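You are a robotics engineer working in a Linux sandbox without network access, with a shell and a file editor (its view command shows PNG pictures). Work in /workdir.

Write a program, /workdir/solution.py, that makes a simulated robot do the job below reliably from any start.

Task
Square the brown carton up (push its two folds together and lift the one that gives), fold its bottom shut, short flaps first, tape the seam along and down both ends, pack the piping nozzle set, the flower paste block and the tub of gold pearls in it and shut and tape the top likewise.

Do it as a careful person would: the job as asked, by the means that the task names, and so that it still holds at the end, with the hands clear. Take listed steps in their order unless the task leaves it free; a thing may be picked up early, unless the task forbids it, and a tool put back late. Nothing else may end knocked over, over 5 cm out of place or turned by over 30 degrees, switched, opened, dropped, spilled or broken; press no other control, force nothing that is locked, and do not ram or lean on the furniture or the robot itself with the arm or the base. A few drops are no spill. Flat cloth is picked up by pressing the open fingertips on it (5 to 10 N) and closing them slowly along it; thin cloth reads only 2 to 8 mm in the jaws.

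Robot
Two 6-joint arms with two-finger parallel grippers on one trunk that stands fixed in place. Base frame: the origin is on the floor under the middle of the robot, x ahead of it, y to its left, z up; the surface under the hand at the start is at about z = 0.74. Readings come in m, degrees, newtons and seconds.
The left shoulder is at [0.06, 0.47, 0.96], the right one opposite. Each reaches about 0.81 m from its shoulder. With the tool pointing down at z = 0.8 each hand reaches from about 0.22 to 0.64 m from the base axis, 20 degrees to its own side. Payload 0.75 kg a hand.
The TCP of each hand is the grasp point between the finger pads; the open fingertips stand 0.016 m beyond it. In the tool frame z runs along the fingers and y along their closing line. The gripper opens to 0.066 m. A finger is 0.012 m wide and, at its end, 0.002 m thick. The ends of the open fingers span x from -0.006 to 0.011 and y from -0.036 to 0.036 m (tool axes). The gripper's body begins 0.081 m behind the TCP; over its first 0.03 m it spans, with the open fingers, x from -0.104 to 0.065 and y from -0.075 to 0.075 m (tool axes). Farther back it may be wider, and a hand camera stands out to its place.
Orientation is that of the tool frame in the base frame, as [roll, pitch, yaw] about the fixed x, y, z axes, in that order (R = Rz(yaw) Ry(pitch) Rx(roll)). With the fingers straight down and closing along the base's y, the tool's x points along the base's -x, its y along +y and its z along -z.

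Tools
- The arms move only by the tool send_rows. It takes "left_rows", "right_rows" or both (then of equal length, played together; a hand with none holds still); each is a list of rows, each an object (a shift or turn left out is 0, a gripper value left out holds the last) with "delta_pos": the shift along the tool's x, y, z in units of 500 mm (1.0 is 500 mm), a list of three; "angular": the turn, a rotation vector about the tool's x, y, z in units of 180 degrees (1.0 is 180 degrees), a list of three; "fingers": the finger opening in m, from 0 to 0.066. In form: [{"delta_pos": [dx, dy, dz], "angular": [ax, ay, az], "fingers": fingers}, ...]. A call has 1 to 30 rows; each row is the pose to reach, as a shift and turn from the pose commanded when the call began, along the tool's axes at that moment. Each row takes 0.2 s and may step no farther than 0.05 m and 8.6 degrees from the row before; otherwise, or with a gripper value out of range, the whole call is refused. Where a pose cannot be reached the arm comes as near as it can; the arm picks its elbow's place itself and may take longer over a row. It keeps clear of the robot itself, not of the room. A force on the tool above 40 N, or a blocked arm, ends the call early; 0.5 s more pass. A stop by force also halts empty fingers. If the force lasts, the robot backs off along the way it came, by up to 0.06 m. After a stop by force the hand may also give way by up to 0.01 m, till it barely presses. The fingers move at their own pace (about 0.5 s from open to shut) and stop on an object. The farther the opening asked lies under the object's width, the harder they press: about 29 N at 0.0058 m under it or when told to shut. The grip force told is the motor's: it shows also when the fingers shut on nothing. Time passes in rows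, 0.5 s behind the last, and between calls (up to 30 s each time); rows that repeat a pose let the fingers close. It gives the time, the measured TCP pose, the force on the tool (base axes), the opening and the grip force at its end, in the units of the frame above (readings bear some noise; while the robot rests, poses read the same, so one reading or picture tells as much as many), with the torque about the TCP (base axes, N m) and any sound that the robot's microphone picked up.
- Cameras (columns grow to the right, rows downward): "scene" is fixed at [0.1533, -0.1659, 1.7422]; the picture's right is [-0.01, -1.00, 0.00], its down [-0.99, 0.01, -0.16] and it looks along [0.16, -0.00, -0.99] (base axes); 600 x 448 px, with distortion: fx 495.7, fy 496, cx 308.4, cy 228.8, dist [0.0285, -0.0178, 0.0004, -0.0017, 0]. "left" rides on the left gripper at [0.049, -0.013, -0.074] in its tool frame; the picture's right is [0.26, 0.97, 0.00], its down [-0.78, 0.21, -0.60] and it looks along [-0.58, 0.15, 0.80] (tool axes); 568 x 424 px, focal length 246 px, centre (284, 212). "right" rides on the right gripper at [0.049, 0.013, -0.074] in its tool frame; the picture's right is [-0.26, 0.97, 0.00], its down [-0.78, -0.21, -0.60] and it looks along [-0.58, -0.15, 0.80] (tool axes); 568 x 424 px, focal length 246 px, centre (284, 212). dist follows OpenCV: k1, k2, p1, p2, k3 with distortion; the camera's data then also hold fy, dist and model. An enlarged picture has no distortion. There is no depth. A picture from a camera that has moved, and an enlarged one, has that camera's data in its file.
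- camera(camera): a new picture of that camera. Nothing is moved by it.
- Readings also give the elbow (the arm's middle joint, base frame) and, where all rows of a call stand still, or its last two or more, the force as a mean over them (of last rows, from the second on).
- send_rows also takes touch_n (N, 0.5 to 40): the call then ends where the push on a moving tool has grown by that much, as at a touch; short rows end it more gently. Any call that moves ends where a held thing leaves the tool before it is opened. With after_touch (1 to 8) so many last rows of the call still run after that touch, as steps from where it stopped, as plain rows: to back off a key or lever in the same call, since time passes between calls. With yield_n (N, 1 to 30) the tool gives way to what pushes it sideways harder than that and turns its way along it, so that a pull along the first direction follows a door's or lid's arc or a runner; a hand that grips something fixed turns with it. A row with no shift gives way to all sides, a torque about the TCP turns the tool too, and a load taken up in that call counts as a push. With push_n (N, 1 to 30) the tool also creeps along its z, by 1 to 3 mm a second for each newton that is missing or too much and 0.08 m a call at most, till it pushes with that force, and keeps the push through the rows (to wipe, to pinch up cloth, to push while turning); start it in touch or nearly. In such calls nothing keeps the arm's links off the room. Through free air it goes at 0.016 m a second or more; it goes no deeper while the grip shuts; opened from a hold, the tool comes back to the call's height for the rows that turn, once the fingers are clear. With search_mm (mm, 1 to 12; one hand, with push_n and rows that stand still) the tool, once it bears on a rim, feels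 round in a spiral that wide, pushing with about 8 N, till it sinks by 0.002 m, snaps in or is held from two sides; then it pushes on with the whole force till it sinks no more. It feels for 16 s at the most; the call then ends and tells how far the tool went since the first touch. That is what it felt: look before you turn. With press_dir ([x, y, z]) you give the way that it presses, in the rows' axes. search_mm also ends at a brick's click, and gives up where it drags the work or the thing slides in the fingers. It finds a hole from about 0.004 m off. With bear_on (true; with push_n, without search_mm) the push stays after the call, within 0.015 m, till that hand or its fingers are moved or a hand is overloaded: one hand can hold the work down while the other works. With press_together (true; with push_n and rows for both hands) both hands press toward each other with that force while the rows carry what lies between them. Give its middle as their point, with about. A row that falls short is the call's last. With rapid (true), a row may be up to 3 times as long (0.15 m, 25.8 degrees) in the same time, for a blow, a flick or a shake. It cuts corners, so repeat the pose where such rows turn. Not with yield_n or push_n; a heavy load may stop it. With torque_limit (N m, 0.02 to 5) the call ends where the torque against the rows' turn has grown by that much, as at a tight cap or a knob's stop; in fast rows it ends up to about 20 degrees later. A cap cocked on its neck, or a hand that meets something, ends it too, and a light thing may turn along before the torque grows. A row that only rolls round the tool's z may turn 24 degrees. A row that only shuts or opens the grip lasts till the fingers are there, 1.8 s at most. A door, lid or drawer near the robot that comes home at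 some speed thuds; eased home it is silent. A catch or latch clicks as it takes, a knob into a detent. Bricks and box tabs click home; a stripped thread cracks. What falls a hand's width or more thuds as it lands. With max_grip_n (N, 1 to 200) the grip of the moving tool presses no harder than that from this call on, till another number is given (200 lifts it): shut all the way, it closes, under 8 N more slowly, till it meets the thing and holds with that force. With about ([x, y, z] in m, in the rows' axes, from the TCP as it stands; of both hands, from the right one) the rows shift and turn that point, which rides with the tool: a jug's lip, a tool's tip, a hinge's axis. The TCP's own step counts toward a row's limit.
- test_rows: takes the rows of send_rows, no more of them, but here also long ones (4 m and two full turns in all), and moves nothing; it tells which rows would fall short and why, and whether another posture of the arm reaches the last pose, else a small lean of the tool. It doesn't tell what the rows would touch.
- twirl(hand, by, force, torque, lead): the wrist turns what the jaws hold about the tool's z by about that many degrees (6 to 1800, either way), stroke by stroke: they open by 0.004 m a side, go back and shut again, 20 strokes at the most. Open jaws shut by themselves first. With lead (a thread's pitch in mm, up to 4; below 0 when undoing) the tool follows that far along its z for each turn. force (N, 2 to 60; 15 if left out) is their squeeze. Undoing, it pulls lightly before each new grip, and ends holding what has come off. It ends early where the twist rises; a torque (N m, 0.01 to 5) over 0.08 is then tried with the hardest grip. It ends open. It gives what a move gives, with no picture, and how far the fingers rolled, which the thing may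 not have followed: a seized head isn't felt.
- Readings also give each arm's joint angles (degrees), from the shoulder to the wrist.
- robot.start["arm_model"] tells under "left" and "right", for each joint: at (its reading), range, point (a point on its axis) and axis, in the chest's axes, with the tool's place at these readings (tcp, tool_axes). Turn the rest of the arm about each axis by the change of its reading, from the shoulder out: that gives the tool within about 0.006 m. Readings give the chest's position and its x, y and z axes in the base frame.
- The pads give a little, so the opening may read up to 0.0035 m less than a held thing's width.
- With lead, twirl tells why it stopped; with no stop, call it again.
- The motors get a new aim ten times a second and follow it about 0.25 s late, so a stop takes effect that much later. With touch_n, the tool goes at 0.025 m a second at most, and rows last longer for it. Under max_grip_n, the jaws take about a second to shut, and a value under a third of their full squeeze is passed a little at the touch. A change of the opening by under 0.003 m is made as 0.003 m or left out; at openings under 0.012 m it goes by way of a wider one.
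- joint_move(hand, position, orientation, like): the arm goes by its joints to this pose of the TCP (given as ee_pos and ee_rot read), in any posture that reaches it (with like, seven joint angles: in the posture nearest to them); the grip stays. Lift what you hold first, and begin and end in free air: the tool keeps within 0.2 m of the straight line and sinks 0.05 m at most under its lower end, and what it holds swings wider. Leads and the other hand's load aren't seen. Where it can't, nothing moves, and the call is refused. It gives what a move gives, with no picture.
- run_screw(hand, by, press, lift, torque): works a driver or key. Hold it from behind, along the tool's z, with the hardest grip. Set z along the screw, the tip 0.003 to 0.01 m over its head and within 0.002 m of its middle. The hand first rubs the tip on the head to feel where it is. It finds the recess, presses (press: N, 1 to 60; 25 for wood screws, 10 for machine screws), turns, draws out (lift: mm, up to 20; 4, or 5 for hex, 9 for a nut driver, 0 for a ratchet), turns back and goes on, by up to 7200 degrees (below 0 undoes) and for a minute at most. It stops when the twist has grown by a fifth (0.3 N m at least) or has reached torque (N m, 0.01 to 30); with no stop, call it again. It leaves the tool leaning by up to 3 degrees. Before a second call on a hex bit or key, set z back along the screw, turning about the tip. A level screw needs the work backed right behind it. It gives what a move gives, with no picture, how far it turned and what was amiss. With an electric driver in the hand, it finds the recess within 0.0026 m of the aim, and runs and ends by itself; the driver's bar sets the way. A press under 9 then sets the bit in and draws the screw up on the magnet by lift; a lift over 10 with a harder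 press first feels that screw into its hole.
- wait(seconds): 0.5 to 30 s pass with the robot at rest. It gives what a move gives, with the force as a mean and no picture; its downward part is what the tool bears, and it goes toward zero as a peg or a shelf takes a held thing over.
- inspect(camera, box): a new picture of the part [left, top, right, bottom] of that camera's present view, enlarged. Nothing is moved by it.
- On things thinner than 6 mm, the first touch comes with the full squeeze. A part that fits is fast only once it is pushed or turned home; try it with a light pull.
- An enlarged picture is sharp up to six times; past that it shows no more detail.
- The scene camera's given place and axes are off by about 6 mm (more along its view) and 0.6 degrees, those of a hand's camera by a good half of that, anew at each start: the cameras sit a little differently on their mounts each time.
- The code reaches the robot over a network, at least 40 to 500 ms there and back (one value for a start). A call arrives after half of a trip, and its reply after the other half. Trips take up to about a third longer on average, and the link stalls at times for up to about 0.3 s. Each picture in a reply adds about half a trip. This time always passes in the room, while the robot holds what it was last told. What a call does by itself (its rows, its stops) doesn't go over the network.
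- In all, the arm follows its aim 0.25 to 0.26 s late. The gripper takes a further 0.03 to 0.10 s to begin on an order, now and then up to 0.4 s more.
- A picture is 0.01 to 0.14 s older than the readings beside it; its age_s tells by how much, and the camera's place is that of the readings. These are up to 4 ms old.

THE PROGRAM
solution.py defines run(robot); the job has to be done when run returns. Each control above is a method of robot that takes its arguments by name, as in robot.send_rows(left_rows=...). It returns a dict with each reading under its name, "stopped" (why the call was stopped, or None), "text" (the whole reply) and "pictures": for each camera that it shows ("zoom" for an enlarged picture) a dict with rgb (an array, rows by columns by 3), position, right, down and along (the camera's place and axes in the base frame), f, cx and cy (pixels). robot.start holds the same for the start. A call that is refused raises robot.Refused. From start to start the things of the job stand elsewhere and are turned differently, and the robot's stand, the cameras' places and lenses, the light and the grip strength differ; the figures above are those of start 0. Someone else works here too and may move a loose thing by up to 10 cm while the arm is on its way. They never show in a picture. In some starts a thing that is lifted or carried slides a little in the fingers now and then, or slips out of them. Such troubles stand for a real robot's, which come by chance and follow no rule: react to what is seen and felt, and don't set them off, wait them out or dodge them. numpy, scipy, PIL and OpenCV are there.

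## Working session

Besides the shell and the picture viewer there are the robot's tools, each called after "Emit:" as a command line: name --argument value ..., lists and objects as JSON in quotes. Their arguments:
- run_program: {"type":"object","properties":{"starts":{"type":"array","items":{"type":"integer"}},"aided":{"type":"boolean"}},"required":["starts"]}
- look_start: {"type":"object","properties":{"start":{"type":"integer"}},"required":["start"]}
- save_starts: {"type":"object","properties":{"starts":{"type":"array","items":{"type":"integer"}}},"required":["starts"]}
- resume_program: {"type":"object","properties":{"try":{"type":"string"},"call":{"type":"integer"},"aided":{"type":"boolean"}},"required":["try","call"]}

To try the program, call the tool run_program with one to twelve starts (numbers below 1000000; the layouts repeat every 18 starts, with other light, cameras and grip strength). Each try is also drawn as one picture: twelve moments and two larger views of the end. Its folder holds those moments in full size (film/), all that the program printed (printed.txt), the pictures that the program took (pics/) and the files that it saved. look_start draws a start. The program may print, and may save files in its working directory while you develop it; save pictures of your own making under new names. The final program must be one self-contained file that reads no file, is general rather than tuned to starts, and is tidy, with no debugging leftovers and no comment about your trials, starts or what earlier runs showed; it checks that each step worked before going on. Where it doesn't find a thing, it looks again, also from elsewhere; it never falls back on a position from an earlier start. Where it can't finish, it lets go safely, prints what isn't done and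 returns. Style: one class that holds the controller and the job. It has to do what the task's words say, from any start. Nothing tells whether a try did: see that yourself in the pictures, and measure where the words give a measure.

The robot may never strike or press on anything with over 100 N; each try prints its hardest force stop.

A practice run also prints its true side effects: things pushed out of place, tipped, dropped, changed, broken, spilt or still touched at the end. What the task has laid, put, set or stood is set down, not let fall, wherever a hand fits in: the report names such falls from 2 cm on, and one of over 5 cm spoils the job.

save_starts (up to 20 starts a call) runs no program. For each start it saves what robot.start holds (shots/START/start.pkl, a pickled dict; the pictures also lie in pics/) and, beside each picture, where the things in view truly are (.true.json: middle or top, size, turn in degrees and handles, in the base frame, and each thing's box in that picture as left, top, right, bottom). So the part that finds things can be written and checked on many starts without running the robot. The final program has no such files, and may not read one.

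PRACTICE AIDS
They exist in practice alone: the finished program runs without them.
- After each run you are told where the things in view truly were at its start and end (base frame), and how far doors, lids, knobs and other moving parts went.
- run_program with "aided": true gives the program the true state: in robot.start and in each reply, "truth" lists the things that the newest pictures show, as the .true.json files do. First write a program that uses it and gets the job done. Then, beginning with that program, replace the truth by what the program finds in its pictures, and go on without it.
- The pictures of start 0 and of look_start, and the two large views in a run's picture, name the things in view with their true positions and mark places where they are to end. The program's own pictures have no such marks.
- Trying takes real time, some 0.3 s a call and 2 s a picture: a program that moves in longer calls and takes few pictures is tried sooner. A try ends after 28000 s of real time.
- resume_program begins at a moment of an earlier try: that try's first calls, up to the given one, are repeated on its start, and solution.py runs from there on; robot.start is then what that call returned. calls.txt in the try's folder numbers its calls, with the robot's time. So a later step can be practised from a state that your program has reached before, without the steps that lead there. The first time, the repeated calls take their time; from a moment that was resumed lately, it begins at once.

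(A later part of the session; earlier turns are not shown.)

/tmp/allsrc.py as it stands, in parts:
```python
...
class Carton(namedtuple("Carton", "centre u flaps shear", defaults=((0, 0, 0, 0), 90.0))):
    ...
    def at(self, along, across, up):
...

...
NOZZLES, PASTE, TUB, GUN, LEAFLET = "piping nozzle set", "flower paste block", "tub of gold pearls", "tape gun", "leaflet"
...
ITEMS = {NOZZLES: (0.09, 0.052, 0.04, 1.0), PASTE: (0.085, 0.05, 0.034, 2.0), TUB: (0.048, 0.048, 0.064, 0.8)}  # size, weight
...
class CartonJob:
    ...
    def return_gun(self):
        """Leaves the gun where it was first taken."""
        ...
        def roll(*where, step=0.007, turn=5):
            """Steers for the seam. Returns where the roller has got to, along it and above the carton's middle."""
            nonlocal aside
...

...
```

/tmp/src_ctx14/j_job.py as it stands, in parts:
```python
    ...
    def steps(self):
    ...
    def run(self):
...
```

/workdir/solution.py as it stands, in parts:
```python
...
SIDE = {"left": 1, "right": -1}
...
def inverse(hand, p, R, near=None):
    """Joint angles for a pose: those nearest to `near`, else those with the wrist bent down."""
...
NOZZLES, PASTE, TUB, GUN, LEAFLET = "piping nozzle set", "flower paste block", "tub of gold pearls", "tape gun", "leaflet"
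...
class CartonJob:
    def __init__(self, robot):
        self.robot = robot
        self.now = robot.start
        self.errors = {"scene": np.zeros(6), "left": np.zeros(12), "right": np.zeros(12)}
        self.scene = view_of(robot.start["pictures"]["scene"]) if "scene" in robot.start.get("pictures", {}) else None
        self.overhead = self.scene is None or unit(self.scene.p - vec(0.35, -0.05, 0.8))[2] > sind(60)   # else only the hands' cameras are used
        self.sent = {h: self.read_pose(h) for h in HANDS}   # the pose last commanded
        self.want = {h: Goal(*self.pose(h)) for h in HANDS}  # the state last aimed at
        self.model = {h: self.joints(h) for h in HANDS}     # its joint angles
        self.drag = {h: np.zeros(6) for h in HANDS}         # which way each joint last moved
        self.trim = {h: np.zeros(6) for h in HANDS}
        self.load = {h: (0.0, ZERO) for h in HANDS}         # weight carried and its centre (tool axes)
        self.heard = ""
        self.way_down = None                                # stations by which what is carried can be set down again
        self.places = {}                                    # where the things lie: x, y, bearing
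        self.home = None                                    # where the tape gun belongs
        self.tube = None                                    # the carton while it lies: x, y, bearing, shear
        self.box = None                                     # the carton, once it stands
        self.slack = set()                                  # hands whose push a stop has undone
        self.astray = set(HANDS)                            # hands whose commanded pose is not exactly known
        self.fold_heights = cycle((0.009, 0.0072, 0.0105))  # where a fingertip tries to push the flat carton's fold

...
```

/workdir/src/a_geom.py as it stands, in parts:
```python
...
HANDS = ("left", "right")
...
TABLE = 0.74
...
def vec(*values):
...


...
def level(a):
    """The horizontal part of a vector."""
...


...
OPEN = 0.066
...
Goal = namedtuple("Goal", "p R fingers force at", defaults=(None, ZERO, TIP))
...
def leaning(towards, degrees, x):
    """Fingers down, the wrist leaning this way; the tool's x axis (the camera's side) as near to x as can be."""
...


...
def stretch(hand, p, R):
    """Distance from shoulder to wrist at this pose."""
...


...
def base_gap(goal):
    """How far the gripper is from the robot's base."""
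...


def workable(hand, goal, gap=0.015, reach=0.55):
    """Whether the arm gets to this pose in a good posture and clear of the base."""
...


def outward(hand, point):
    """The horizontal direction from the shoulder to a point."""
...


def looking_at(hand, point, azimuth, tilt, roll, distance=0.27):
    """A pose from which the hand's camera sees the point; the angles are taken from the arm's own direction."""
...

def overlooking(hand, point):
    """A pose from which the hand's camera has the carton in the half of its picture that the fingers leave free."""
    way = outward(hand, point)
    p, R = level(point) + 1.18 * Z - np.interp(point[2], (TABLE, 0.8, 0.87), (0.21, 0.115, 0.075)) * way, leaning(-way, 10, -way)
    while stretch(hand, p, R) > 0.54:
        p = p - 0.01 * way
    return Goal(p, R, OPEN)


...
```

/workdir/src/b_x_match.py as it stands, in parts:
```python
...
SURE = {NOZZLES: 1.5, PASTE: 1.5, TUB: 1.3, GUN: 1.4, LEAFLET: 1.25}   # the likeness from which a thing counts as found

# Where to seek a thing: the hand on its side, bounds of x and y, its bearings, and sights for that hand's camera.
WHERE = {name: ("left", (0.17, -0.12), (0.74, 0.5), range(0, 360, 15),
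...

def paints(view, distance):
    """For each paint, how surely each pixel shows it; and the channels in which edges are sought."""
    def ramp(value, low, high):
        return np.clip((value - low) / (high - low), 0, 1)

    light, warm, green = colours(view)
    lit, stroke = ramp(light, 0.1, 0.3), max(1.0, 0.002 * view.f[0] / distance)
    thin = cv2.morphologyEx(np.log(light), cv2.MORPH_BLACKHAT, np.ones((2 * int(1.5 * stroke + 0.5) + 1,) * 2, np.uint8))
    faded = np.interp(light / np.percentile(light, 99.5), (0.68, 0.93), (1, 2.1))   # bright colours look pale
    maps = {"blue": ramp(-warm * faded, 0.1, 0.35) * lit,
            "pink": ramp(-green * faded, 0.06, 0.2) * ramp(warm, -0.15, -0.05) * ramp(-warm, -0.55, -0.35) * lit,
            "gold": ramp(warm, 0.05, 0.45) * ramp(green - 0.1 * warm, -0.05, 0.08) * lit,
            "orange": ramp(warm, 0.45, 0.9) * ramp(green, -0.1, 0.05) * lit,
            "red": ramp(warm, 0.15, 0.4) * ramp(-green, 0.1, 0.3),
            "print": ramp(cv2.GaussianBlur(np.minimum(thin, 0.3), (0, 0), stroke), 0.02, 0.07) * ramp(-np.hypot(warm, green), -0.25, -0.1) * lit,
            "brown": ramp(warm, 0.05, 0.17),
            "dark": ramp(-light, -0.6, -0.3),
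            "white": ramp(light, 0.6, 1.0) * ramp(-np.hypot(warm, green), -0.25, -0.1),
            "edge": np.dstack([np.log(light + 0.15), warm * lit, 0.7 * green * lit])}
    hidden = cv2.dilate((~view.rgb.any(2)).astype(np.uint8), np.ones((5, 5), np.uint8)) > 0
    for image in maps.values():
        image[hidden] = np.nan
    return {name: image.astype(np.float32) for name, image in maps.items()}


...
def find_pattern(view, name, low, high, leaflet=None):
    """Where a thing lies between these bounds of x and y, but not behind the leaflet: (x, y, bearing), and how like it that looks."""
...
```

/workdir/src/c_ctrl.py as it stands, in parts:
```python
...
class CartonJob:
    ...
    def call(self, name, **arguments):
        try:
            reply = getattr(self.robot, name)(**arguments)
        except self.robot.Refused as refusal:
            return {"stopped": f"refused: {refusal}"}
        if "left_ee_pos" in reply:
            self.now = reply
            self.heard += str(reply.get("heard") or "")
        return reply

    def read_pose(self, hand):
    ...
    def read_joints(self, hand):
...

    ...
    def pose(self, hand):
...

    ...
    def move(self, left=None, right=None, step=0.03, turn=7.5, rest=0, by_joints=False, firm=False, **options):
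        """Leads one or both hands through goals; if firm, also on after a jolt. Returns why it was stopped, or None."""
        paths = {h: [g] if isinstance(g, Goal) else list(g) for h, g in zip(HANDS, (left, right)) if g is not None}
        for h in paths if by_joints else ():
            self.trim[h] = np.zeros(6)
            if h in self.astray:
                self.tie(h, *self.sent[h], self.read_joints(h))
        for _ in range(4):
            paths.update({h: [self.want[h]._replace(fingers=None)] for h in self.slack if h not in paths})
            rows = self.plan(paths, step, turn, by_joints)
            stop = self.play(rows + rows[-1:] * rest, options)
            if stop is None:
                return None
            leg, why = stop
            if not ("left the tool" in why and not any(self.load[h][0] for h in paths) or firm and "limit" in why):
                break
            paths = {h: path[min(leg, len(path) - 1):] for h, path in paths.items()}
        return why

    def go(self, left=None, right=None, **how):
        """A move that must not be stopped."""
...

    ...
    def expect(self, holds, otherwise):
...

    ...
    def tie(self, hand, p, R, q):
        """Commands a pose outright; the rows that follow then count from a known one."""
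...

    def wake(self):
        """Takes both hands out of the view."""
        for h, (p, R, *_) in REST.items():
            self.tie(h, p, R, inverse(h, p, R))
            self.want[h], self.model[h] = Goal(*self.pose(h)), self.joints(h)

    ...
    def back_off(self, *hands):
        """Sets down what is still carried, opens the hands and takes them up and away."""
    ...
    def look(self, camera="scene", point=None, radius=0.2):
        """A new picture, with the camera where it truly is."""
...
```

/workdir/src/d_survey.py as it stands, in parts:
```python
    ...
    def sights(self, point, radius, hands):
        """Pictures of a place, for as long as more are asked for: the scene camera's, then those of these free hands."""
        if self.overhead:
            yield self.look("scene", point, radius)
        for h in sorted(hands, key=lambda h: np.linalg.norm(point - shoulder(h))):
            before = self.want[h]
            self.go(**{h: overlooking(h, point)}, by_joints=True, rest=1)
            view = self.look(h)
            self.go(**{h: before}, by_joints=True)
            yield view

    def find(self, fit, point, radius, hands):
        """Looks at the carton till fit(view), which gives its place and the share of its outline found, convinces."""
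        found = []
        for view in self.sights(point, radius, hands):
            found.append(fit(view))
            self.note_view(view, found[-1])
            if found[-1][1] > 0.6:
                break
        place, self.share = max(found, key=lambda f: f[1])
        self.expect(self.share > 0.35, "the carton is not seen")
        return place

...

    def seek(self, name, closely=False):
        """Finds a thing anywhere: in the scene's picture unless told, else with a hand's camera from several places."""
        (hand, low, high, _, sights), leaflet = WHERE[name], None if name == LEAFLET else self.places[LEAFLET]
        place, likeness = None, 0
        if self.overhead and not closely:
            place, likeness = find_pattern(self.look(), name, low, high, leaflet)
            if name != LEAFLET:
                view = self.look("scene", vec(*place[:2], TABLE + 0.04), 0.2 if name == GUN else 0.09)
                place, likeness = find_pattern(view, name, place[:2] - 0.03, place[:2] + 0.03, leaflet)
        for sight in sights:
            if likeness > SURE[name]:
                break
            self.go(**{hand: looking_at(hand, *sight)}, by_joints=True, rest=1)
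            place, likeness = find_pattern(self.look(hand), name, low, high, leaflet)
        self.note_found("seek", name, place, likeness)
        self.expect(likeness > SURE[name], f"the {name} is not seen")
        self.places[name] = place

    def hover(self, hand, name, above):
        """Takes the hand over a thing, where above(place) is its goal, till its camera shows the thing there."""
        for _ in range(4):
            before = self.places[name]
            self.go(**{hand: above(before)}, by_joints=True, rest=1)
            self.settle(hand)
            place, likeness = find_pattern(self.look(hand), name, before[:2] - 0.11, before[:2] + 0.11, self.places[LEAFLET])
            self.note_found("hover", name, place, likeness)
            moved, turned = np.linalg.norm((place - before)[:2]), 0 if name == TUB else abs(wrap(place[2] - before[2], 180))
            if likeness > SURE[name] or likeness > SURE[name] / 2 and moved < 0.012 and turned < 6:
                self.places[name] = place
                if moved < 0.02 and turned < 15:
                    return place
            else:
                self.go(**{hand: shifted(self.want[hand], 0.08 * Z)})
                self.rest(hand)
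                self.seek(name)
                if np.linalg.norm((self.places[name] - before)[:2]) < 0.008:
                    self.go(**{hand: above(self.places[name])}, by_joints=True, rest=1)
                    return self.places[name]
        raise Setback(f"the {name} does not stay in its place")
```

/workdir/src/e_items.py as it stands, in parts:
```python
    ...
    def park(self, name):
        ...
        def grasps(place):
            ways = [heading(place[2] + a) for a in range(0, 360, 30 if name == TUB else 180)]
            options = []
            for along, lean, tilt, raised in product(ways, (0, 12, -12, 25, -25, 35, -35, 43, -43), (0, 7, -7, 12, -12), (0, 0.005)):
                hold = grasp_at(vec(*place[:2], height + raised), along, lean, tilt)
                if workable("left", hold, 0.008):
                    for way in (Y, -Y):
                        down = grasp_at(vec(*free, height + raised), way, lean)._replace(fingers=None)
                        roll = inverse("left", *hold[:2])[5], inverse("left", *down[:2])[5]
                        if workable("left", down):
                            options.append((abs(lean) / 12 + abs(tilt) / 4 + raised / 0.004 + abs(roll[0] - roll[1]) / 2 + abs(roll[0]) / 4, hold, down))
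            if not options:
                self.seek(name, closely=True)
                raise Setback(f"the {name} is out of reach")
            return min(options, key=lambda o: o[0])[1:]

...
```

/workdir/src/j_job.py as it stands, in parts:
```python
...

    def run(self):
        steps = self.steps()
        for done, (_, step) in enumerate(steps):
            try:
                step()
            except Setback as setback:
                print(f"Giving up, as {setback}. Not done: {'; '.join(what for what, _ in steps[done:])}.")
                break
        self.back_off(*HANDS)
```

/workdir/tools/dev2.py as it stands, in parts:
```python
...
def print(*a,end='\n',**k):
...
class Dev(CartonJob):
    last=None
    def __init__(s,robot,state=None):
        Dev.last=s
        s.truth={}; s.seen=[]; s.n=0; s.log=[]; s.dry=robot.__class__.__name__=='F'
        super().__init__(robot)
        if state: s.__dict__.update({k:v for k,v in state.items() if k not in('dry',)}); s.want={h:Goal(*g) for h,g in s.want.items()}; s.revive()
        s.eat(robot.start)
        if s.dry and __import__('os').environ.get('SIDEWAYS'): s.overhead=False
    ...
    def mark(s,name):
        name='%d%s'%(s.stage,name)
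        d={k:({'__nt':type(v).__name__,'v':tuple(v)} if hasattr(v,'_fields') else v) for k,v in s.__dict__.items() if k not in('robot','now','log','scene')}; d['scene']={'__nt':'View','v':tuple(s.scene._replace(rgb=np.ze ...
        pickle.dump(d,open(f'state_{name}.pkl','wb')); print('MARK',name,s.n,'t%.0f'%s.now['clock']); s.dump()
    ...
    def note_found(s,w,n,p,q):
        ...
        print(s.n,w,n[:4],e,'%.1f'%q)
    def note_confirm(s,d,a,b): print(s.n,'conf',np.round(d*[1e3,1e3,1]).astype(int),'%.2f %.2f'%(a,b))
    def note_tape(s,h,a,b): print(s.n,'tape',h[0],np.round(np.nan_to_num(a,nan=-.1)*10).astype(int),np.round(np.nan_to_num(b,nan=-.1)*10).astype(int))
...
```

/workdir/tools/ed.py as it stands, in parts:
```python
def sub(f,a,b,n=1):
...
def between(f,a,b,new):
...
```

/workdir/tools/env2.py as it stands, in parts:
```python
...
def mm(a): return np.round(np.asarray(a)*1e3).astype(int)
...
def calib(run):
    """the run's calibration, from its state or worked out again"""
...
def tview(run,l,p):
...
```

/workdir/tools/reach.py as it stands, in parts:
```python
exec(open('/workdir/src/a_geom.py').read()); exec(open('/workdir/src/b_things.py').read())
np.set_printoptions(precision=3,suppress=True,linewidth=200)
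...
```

```bash
cd /workdir; cat > /tmp/e.py <<'E'
exec(open('/workdir/tools/ed.py').read())
sub('c_ctrl.py','''            self.heard += str(reply.get("heard") or "")
''','''            self.heard += str(reply.get("heard") or "")
            self.astray |= {h for h in HANDS if f"{h} hand out of reach" in reply["text"]}
''')
sub('c_ctrl.py','''            self.trim[h] = np.zeros(6)
            if h in self.astray:
                self.tie(h, *self.sent[h], self.read_joints(h))
''','''            self.trim[h] = np.zeros(6)
            self.retie(h)
''')
sub('c_ctrl.py','''            if stop is None:
                return None
''','''            if stop is None:
                for h in paths if by_joints else ():
                    self.retie(h, np.linalg.norm(self.pose(h)[0] - self.want[h].p) > 0.016)
                return None
''')
sub('c_ctrl.py','''    def wake(self):''','''    def retie(self, hand, anyway=False):
        if anyway or hand in self.astray:
            self.tie(hand, *self.sent[hand], self.read_joints(hand))

    def wake(self):''')
between('a_geom.py','def overlooking','REST =','''def overlooking(hand, point, height, standoff):
    """A pose from which the hand's camera has the point in the half of its picture that the fingers leave free."""
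    way = outward(hand, point)
    p, R = level(point) + height * Z - standoff * way, leaning(-way, 10, -way)
    while stretch(hand, p, R) > 0.54:
        p = p - 0.01 * way
    return Goal(p, R, OPEN)


''')
sub('d_survey.py','overlooking(h, point)','overlooking(h, point, 1.18, np.interp(point[2], (TABLE, 0.8, 0.87), (0.21, 0.115, 0.075)))')
between('b_x_match.py','# Where to seek','def paints','''# Where to seek a thing: the hand on its side, bounds of x and y, its bearings, and places for that hand's camera to look at.
WHERE = {name: ("left", (0.17, -0.12), (0.74, 0.5), range(0, 360, 15), ((0.42, 0.14), (0.3, 0.03), (0.56, 0.05), (0.48, 0.32), (0.28, 0.26)))
         for name in ITEMS}
WHERE[GUN] = "right", (0.25, -0.72), (0.68, -0.2), range(-50, 71, 10), ((0.44, -0.47), (0.42, -0.33), (0.45, -0.62))
WHERE[LEAFLET] = "right", (0.42, -0.42), (0.82, 0.1), range(-110, -69, 5), ((0.58, -0.15), (0.58, -0.28), (0.58, -0.02))


def sight_of(name, place):
    """A pose from which a hand's camera would see this thing well, if it lay at this place."""
    hand, point = WHERE[name][0], vec(*place[:2], TABLE)
    if name == LEAFLET:
        return looking_at(hand, point + vec(0.06, 0, 0.11), 0, 60, 148, 0.42)
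    return overlooking(hand, point, 1.09 if name == GUN else 1.04, 0.04)


''')
between('d_survey.py','    def seek(','    def hover(','''    def seek(self, name, closely=False):
        """Finds a thing anywhere: in the scene's picture unless told, else with a hand's camera from several places."""
        def best(view, low, high):
            return find_pattern(view, name, low, high, None if name == LEAFLET else self.places[LEAFLET])

        def by_hand(where):
            self.go(**{hand: sight_of(name, where)}, by_joints=True, rest=1)
            return best(self.look(hand), low, high)

        hand, low, high, _, sights = WHERE[name]
        place, likeness = None, 0
        if self.overhead and not closely:
            place, likeness = best(self.look(), low, high)
            if name != LEAFLET:
                place, likeness = best(self.look("scene", vec(*place[:2], TABLE + 0.04), 0.2 if name == GUN else 0.09),
                                       place[:2] - 0.03, place[:2] + 0.03)
        for sight in [self.places[name]] * (name in self.places) + list(sights):
            if likeness > SURE[name]:
                break
            place, likeness = by_hand(sight)
            if likeness > SURE[name] / 2 and np.linalg.norm(place[:2] - sight[:2]) > (0.06 if likeness < SURE[name] + 0.3 else 0.2):
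                place, likeness = by_hand(place)
        self.note_found("seek", name, place, likeness)
        self.expect(likeness > SURE[name], f"the {name} is not seen")
        self.places[name] = place

''')
sub('e_items.py','(0, 7, -7, 12, -12), (0, 0.005)):','(0, 7, -7, 12, -12, 18, -18), (0, 0.005)):')
sub('e_items.py','if workable("left", hold, 0.008):','if workable("left", hold, 0.0005):')
sub('e_items.py','''                            options.append((abs(lean) / 12 + abs(tilt) / 4 + raised / 0.004 + abs(roll[0] - roll[1]) / 2 + abs(roll[0]) / 4, hold, down))
''','''                            awkward = abs(lean) / 12 + abs(tilt) / 4 + raised / 0.004 + abs(roll[0] - roll[1]) / 2 + abs(roll[0]) / 4
                            options.append((awkward + max(0, 0.009 - base_gap(hold)) / 0.001, hold, down))
''')
between('j_job.py','    def run(self):',None,'''    def run(self):
        undone = self.steps()
        try:
            while undone:
                undone[0][1]()
                undone.pop(0)
        except Setback as setback:
            print(f"Giving up, as {setback}. Not done: {'; '.join(what for what, _ in undone[:-1] or undone)}.")
            if self.home is not None and len(undone) > 1:
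                self.back_off(*HANDS)
                with suppress(Setback):
                    self.return_gun()
        self.back_off(*HANDS)
''') if False else None
E
python3 /tmp/e.py; cat tools/ed.py; cat tools/mk2.py; cat src/z_run.py; cat tools/d.sh
```

```text
def sub(f,a,b,n=1):
    s=open('/workdir/'+f if '/' in f else '/workdir/src/'+f).read(); assert s.count(a)>=1,(f,a); assert n is None or s.count(a)==n,(f,a,s.count(a)); open('/workdir/'+f if '/' in f else '/workdir/src/'+f,'w').write(s.replace(a,b))
def between(f,a,b,new):
    p='/workdir/'+f if '/' in f else '/workdir/src/'+f; s=open(p).read(); assert s.count(a)==1,(f,a,s.count(a)); i=s.index(a); j=len(s) if b is None else s.index(b,i); open(p,'w').write(s[:i]+new+s[j:])
import sys,base64,glob
# mk2.py exp.py [state.pkl]
src=''.join(open(f).read() for f in sorted(glob.glob('/workdir/src/[a-y]_*.py')))+open('/workdir/tools/dev2.py').read()
st='None'
if len(sys.argv)>2: st='pickle.loads(__import__("base64").b64decode(%r))'%base64.b64encode(open(sys.argv[2],'rb').read())
src+='\nSTATE='+st+'\n'+open(sys.argv[1]).read()
src+='''
_run=run
def run(robot):
    try: _run(robot)
    except Exception as e:
        if robot.__class__.__name__=='F': raise
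        import traceback; print('FAIL',repr(e)[:150],[f'{f.name}:{f.lineno}' for f in traceback.extract_tb(e.__traceback__)[2:]][-5:]); builtins.print(_OUT[-1])
    finally:
        if Dev.last: Dev.last.dump()
'''
open('/workdir/solution.py','w').write(src)


def run(robot):
    CartonJob(robot).run()
#!/bin/bash
for n in "$@"; do (python3 -W ignore /workdir/tools/dry2.py start $n 2>&1 >/dev/null | python3 -c "
import sys,re,ast
D={};rest=[]
for l in sys.stdin:
    m=re.match(r\">>> (\d+) \['(.*)'\] (.*)\",l)
    if not m: rest.append(l.strip()); continue
    for k,v in ast.literal_eval(m[3]).items():
        key=(m[2].split(':')[0],k); D.setdefault(key,[]).append((v,int(m[1])))
print('== $n:','; '.join(f'{f} {k} {min(v)[0]}@{min(v)[1]}' for (f,k),v in D.items() if not(k=='l table' and f=='square')),*rest[-3:])
") & 
(( $(jobs -r | wc -l) >= 2 )) && wait -n; done; wait
```

```bash
cd /workdir; cat > /tmp/e.py <<'E'
exec(open('/workdir/tools/ed.py').read())
between('j_job.py','    def run(self):',None,'''    def take_steps(self, steps):
        """Takes the steps in their order; if one cannot be done, lets go and tells what is left."""
        for done, (_, step) in enumerate(steps):
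            try:
                step()
            except Setback as setback:
                print(f"Giving up, as {setback}. Not done: {'; '.join(what for what, _ in steps[done:])}.")
                return self.back_off(*HANDS)

    def run(self):
        *work, tidying = self.steps()
        self.take_steps(work)
        if self.home is not None:
            self.take_steps([tidying])
        self.back_off(*HANDS)
''')
sub('d_survey.py','''        place, self.share = max(found, key=lambda f: f[1])
        self.expect(self.share > 0.35, "the carton is not seen")''','''        place, share = max(found, key=lambda f: f[1])
        self.note_share(share)
        self.expect(share > 0.35, "the carton is not seen")''')
sub('tools/dev2.py','    def note_confirm(','    def note_share(s,q): s.share=q\n    def note_confirm(')
E
python3 /tmp/e.py
cat > tools/final.py <<'E'
# builds the tidy program: python3 tools/final.py  -> solution.py (and final.py copy in out/)
import glob,re,ast,collections
src=''.join(open(f).read() for f in sorted(glob.glob('/workdir/src/[a-z]_*.py')))
src=re.sub(r'(?m)^ *self\.(mark|show|trace|gunshow|note_\w+)\(.*\n','',src)
for a,b in [(' if "scene" in robot.start.get("pictures", {}) else None',''),('self.scene is None or ','')]:
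    assert src.count(a)==1,a; src=src.replace(a,b)
src=re.sub(r'\n{4,}','\n\n\n',src)
t=ast.parse(src); uses=collections.Counter()
for n in ast.walk(t):
    if isinstance(n,ast.Name) and isinstance(n.ctx,ast.Load): uses[n.id]+=1
    if isinstance(n,ast.Attribute) and isinstance(n.ctx,ast.Load): uses[n.attr]+=1
defs=[n.name for n in ast.walk(t) if isinstance(n,(ast.FunctionDef,ast.ClassDef))]+[n.id for n in ast.walk(t) if isinstance(n,ast.Name) and isinstance(n.ctx,ast.Store)]+[n.attr for n in ast.walk(t) if isinstance(n,ast.Attribute) and isinstance(n.ctx,ast.Store)]+[a.asname or a.name for n in ast.walk(t) if isinstance(n,(ast.Import,ast.ImportFrom)) for a in n.names]
print('unused:',sorted({d for d in defs if not uses[d]}-{'_','__init__'}))
for f in ast.walk(t):
    if isinstance(f,ast.FunctionDef):
        L={n.id for n in ast.walk(f) if isinstance(n,ast.Name) and isinstance(n.ctx,ast.Load)}
        u={n.id for n in ast.walk(f) if isinstance(n,ast.Name) and isinstance(n.ctx,ast.Store)}|{a.arg for a in f.args.args}
        if u-L-{'_','self'}: print('unused in',f.name,u-L-{'_','self'})
own={n.name for n in ast.walk(t) if isinstance(n,ast.FunctionDef)}|{n.attr for n in ast.walk(t) if isinstance(n,ast.Attribute) and isinstance(n.ctx,ast.Store)}
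print('unknown self.*:',{n.attr for n in ast.walk(t) if isinstance(n,ast.Attribute) and isinstance(n.value,ast.Name) and n.value.id=='self' and n.attr not in own}-{'_replace','centre','u','flaps','shear'})
print(len(src.split('\n')),'lines; longest',max(map(len,src.split('\n'))),'; over 140:',sum(len(l)>140 for l in src.split('\n')))
open('/workdir/solution.py','w').write(src); open('/workdir/out/final.py','w').write(src)
E
python3 tools/final.py; python3 tools/mk2.py x/all.py; tools/d.sh 0 12 17 5; SIDEWAYS=1 tools/d.sh 13 8
cat > /tmp/a.py <<'E'
exec(open('/workdir/tools/env2.py').read())
for n in (NOZZLES,GUN,LEAFLET):
    h=WHERE[n][0]
    for s in WHERE[n][4]+(((.23,.07),(.6,.086)) if n==NOZZLES else ()):
        g=sight_of(n,s); cam=g.p+g.R@vec(.049,-.013*SIDE[h],-.074); d=(vec(*s,TABLE+.04)-cam)@g.R; Rc=np.array([[.26*SIDE[h],.97,0],[-.78,.21*SIDE[h],-.6],[-.58,.15*SIDE[h],.8]]); c=Rc@d
        print(n,s,np.round(np.degrees(inverse(h,*g[:2]))),mm(base_gap(g)),np.round(c[:2]/c[2]*246+(284,212)),mm(c[2]))
E
python3 /tmp/a.py
```

```text
unused: []
unknown self.*: set()
2038 lines; longest 160 ; over 140: 13
== 0: stand_up l plate 10@82; fold_short arms 15@329
== 12: pick l plate 9@19; grip l plate 9@20; stand_up l plate 10@82; fold_short arms 15@327
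== 17: pick l plate 9@19; grip l plate 9@20; stand_up l plate 10@82; fold_short arms 15@329
== 5:  t=s.truth[{GUN:'red tape gun',LEAFLET:'carton leaflet'}.get(n,n)]; c=vec(*t['centre']) ~~~~~~~^^^^^^^^^^^^^^^^^^^^^^^^^^^^^^^^^^^^^^^^^^^^^^^^^^^^^^^^ KeyError: 'red tape gun'
== 13: fold_short arms 14@393
== 8: pick l plate 6@19; grip l plate 6@20; stand_up l plate 10@82; fold_short arms 15@397
piping nozzle set (0.42, 0.14) [43. 11. 81. -0. 79.  0.] 254 [285.  75.] 297
piping nozzle set (0.3, 0.03) [61. 13. 77. -0. 80.  0.] 181 [285.  75.] 297
piping nozzle set (0.56, 0.05) [40. 20. 67. -0. 83.  0.] 293 [265. 157.] 382
piping nozzle set (0.48, 0.32) [20.  2. 92.  0. 76. -0.] 298 [285.  75.] 297
piping nozzle set (0.28, 0.26) [ 44. -24. 119.  -0.  76.   0.] 173 [285.  75.] 297
piping nozzle set (0.23, 0.07) [67.  0. 94. -0. 76. -0.] 164 [285.  75.] 297
piping nozzle set (0.6, 0.086) [35. 20. 67. -0. 83.  0.] 312 [264. 162.] 389
tape gun (0.44, -0.47) [  0. -10.  96.   0.  84.   0.] 313 [281.  62.] 331
tape gun (0.42, -0.33) [21. -9. 95.  0. 84. -0.] 292 [281.  62.] 331
tape gun (0.45, -0.62) [-21.  -3.  88.  -0.  85.   0.] 313 [281.  62.] 331
leaflet (0.58, -0.15) [  5.   2. 100.  46.  29. 158.] 310 [309. 251.] 460
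leaflet (0.58, -0.28) [ -9.  -7. 110.  51.  31. 151.] 280 [314. 250.] 453
leaflet (0.58, -0.02) [ 18.  14.  83.  36.  30. 169.] 342 [305. 251.] 465
```

```bash
cd /workdir; cat > /tmp/e.py <<'E'
exec(open('/workdir/tools/ed.py').read())
sub('b_x_match.py','0, 60, 148, 0.42)','0, 60, 138, 0.42)')
sub('b_x_match.py','return overlooking(hand, point, 1.09 if name == GUN else 1.04, 0.04)','return overlooking(hand, point, *((1.1, 0.14) if name == GUN else (1.04, 0.06)))')
E
python3 /tmp/e.py; python3 /tmp/a.py | tail -6; python3 tools/mk2.py x/all.py
```

```text
tape gun (0.44, -0.47) [  0. -29. 110.   0.  89.   0.] 259 [297. 126.] 409
tape gun (0.42, -0.33) [ 21. -28. 109.   0.  88.  -0.] 248 [297. 126.] 409
tape gun (0.45, -0.62) [-21. -22. 105.   0.  87.  -0.] 262 [297. 126.] 409
leaflet (0.58, -0.15) [  1.   2. 104.  56.  29. 155.] 295 [316. 248.] 454
leaflet (0.58, -0.28) [-14.  -6. 113.  60.  32. 149.] 264 [321. 246.] 447
leaflet (0.58, -0.02) [ 15.  14.  88.  46.  28. 168.] 328 [312. 248.] 461
```

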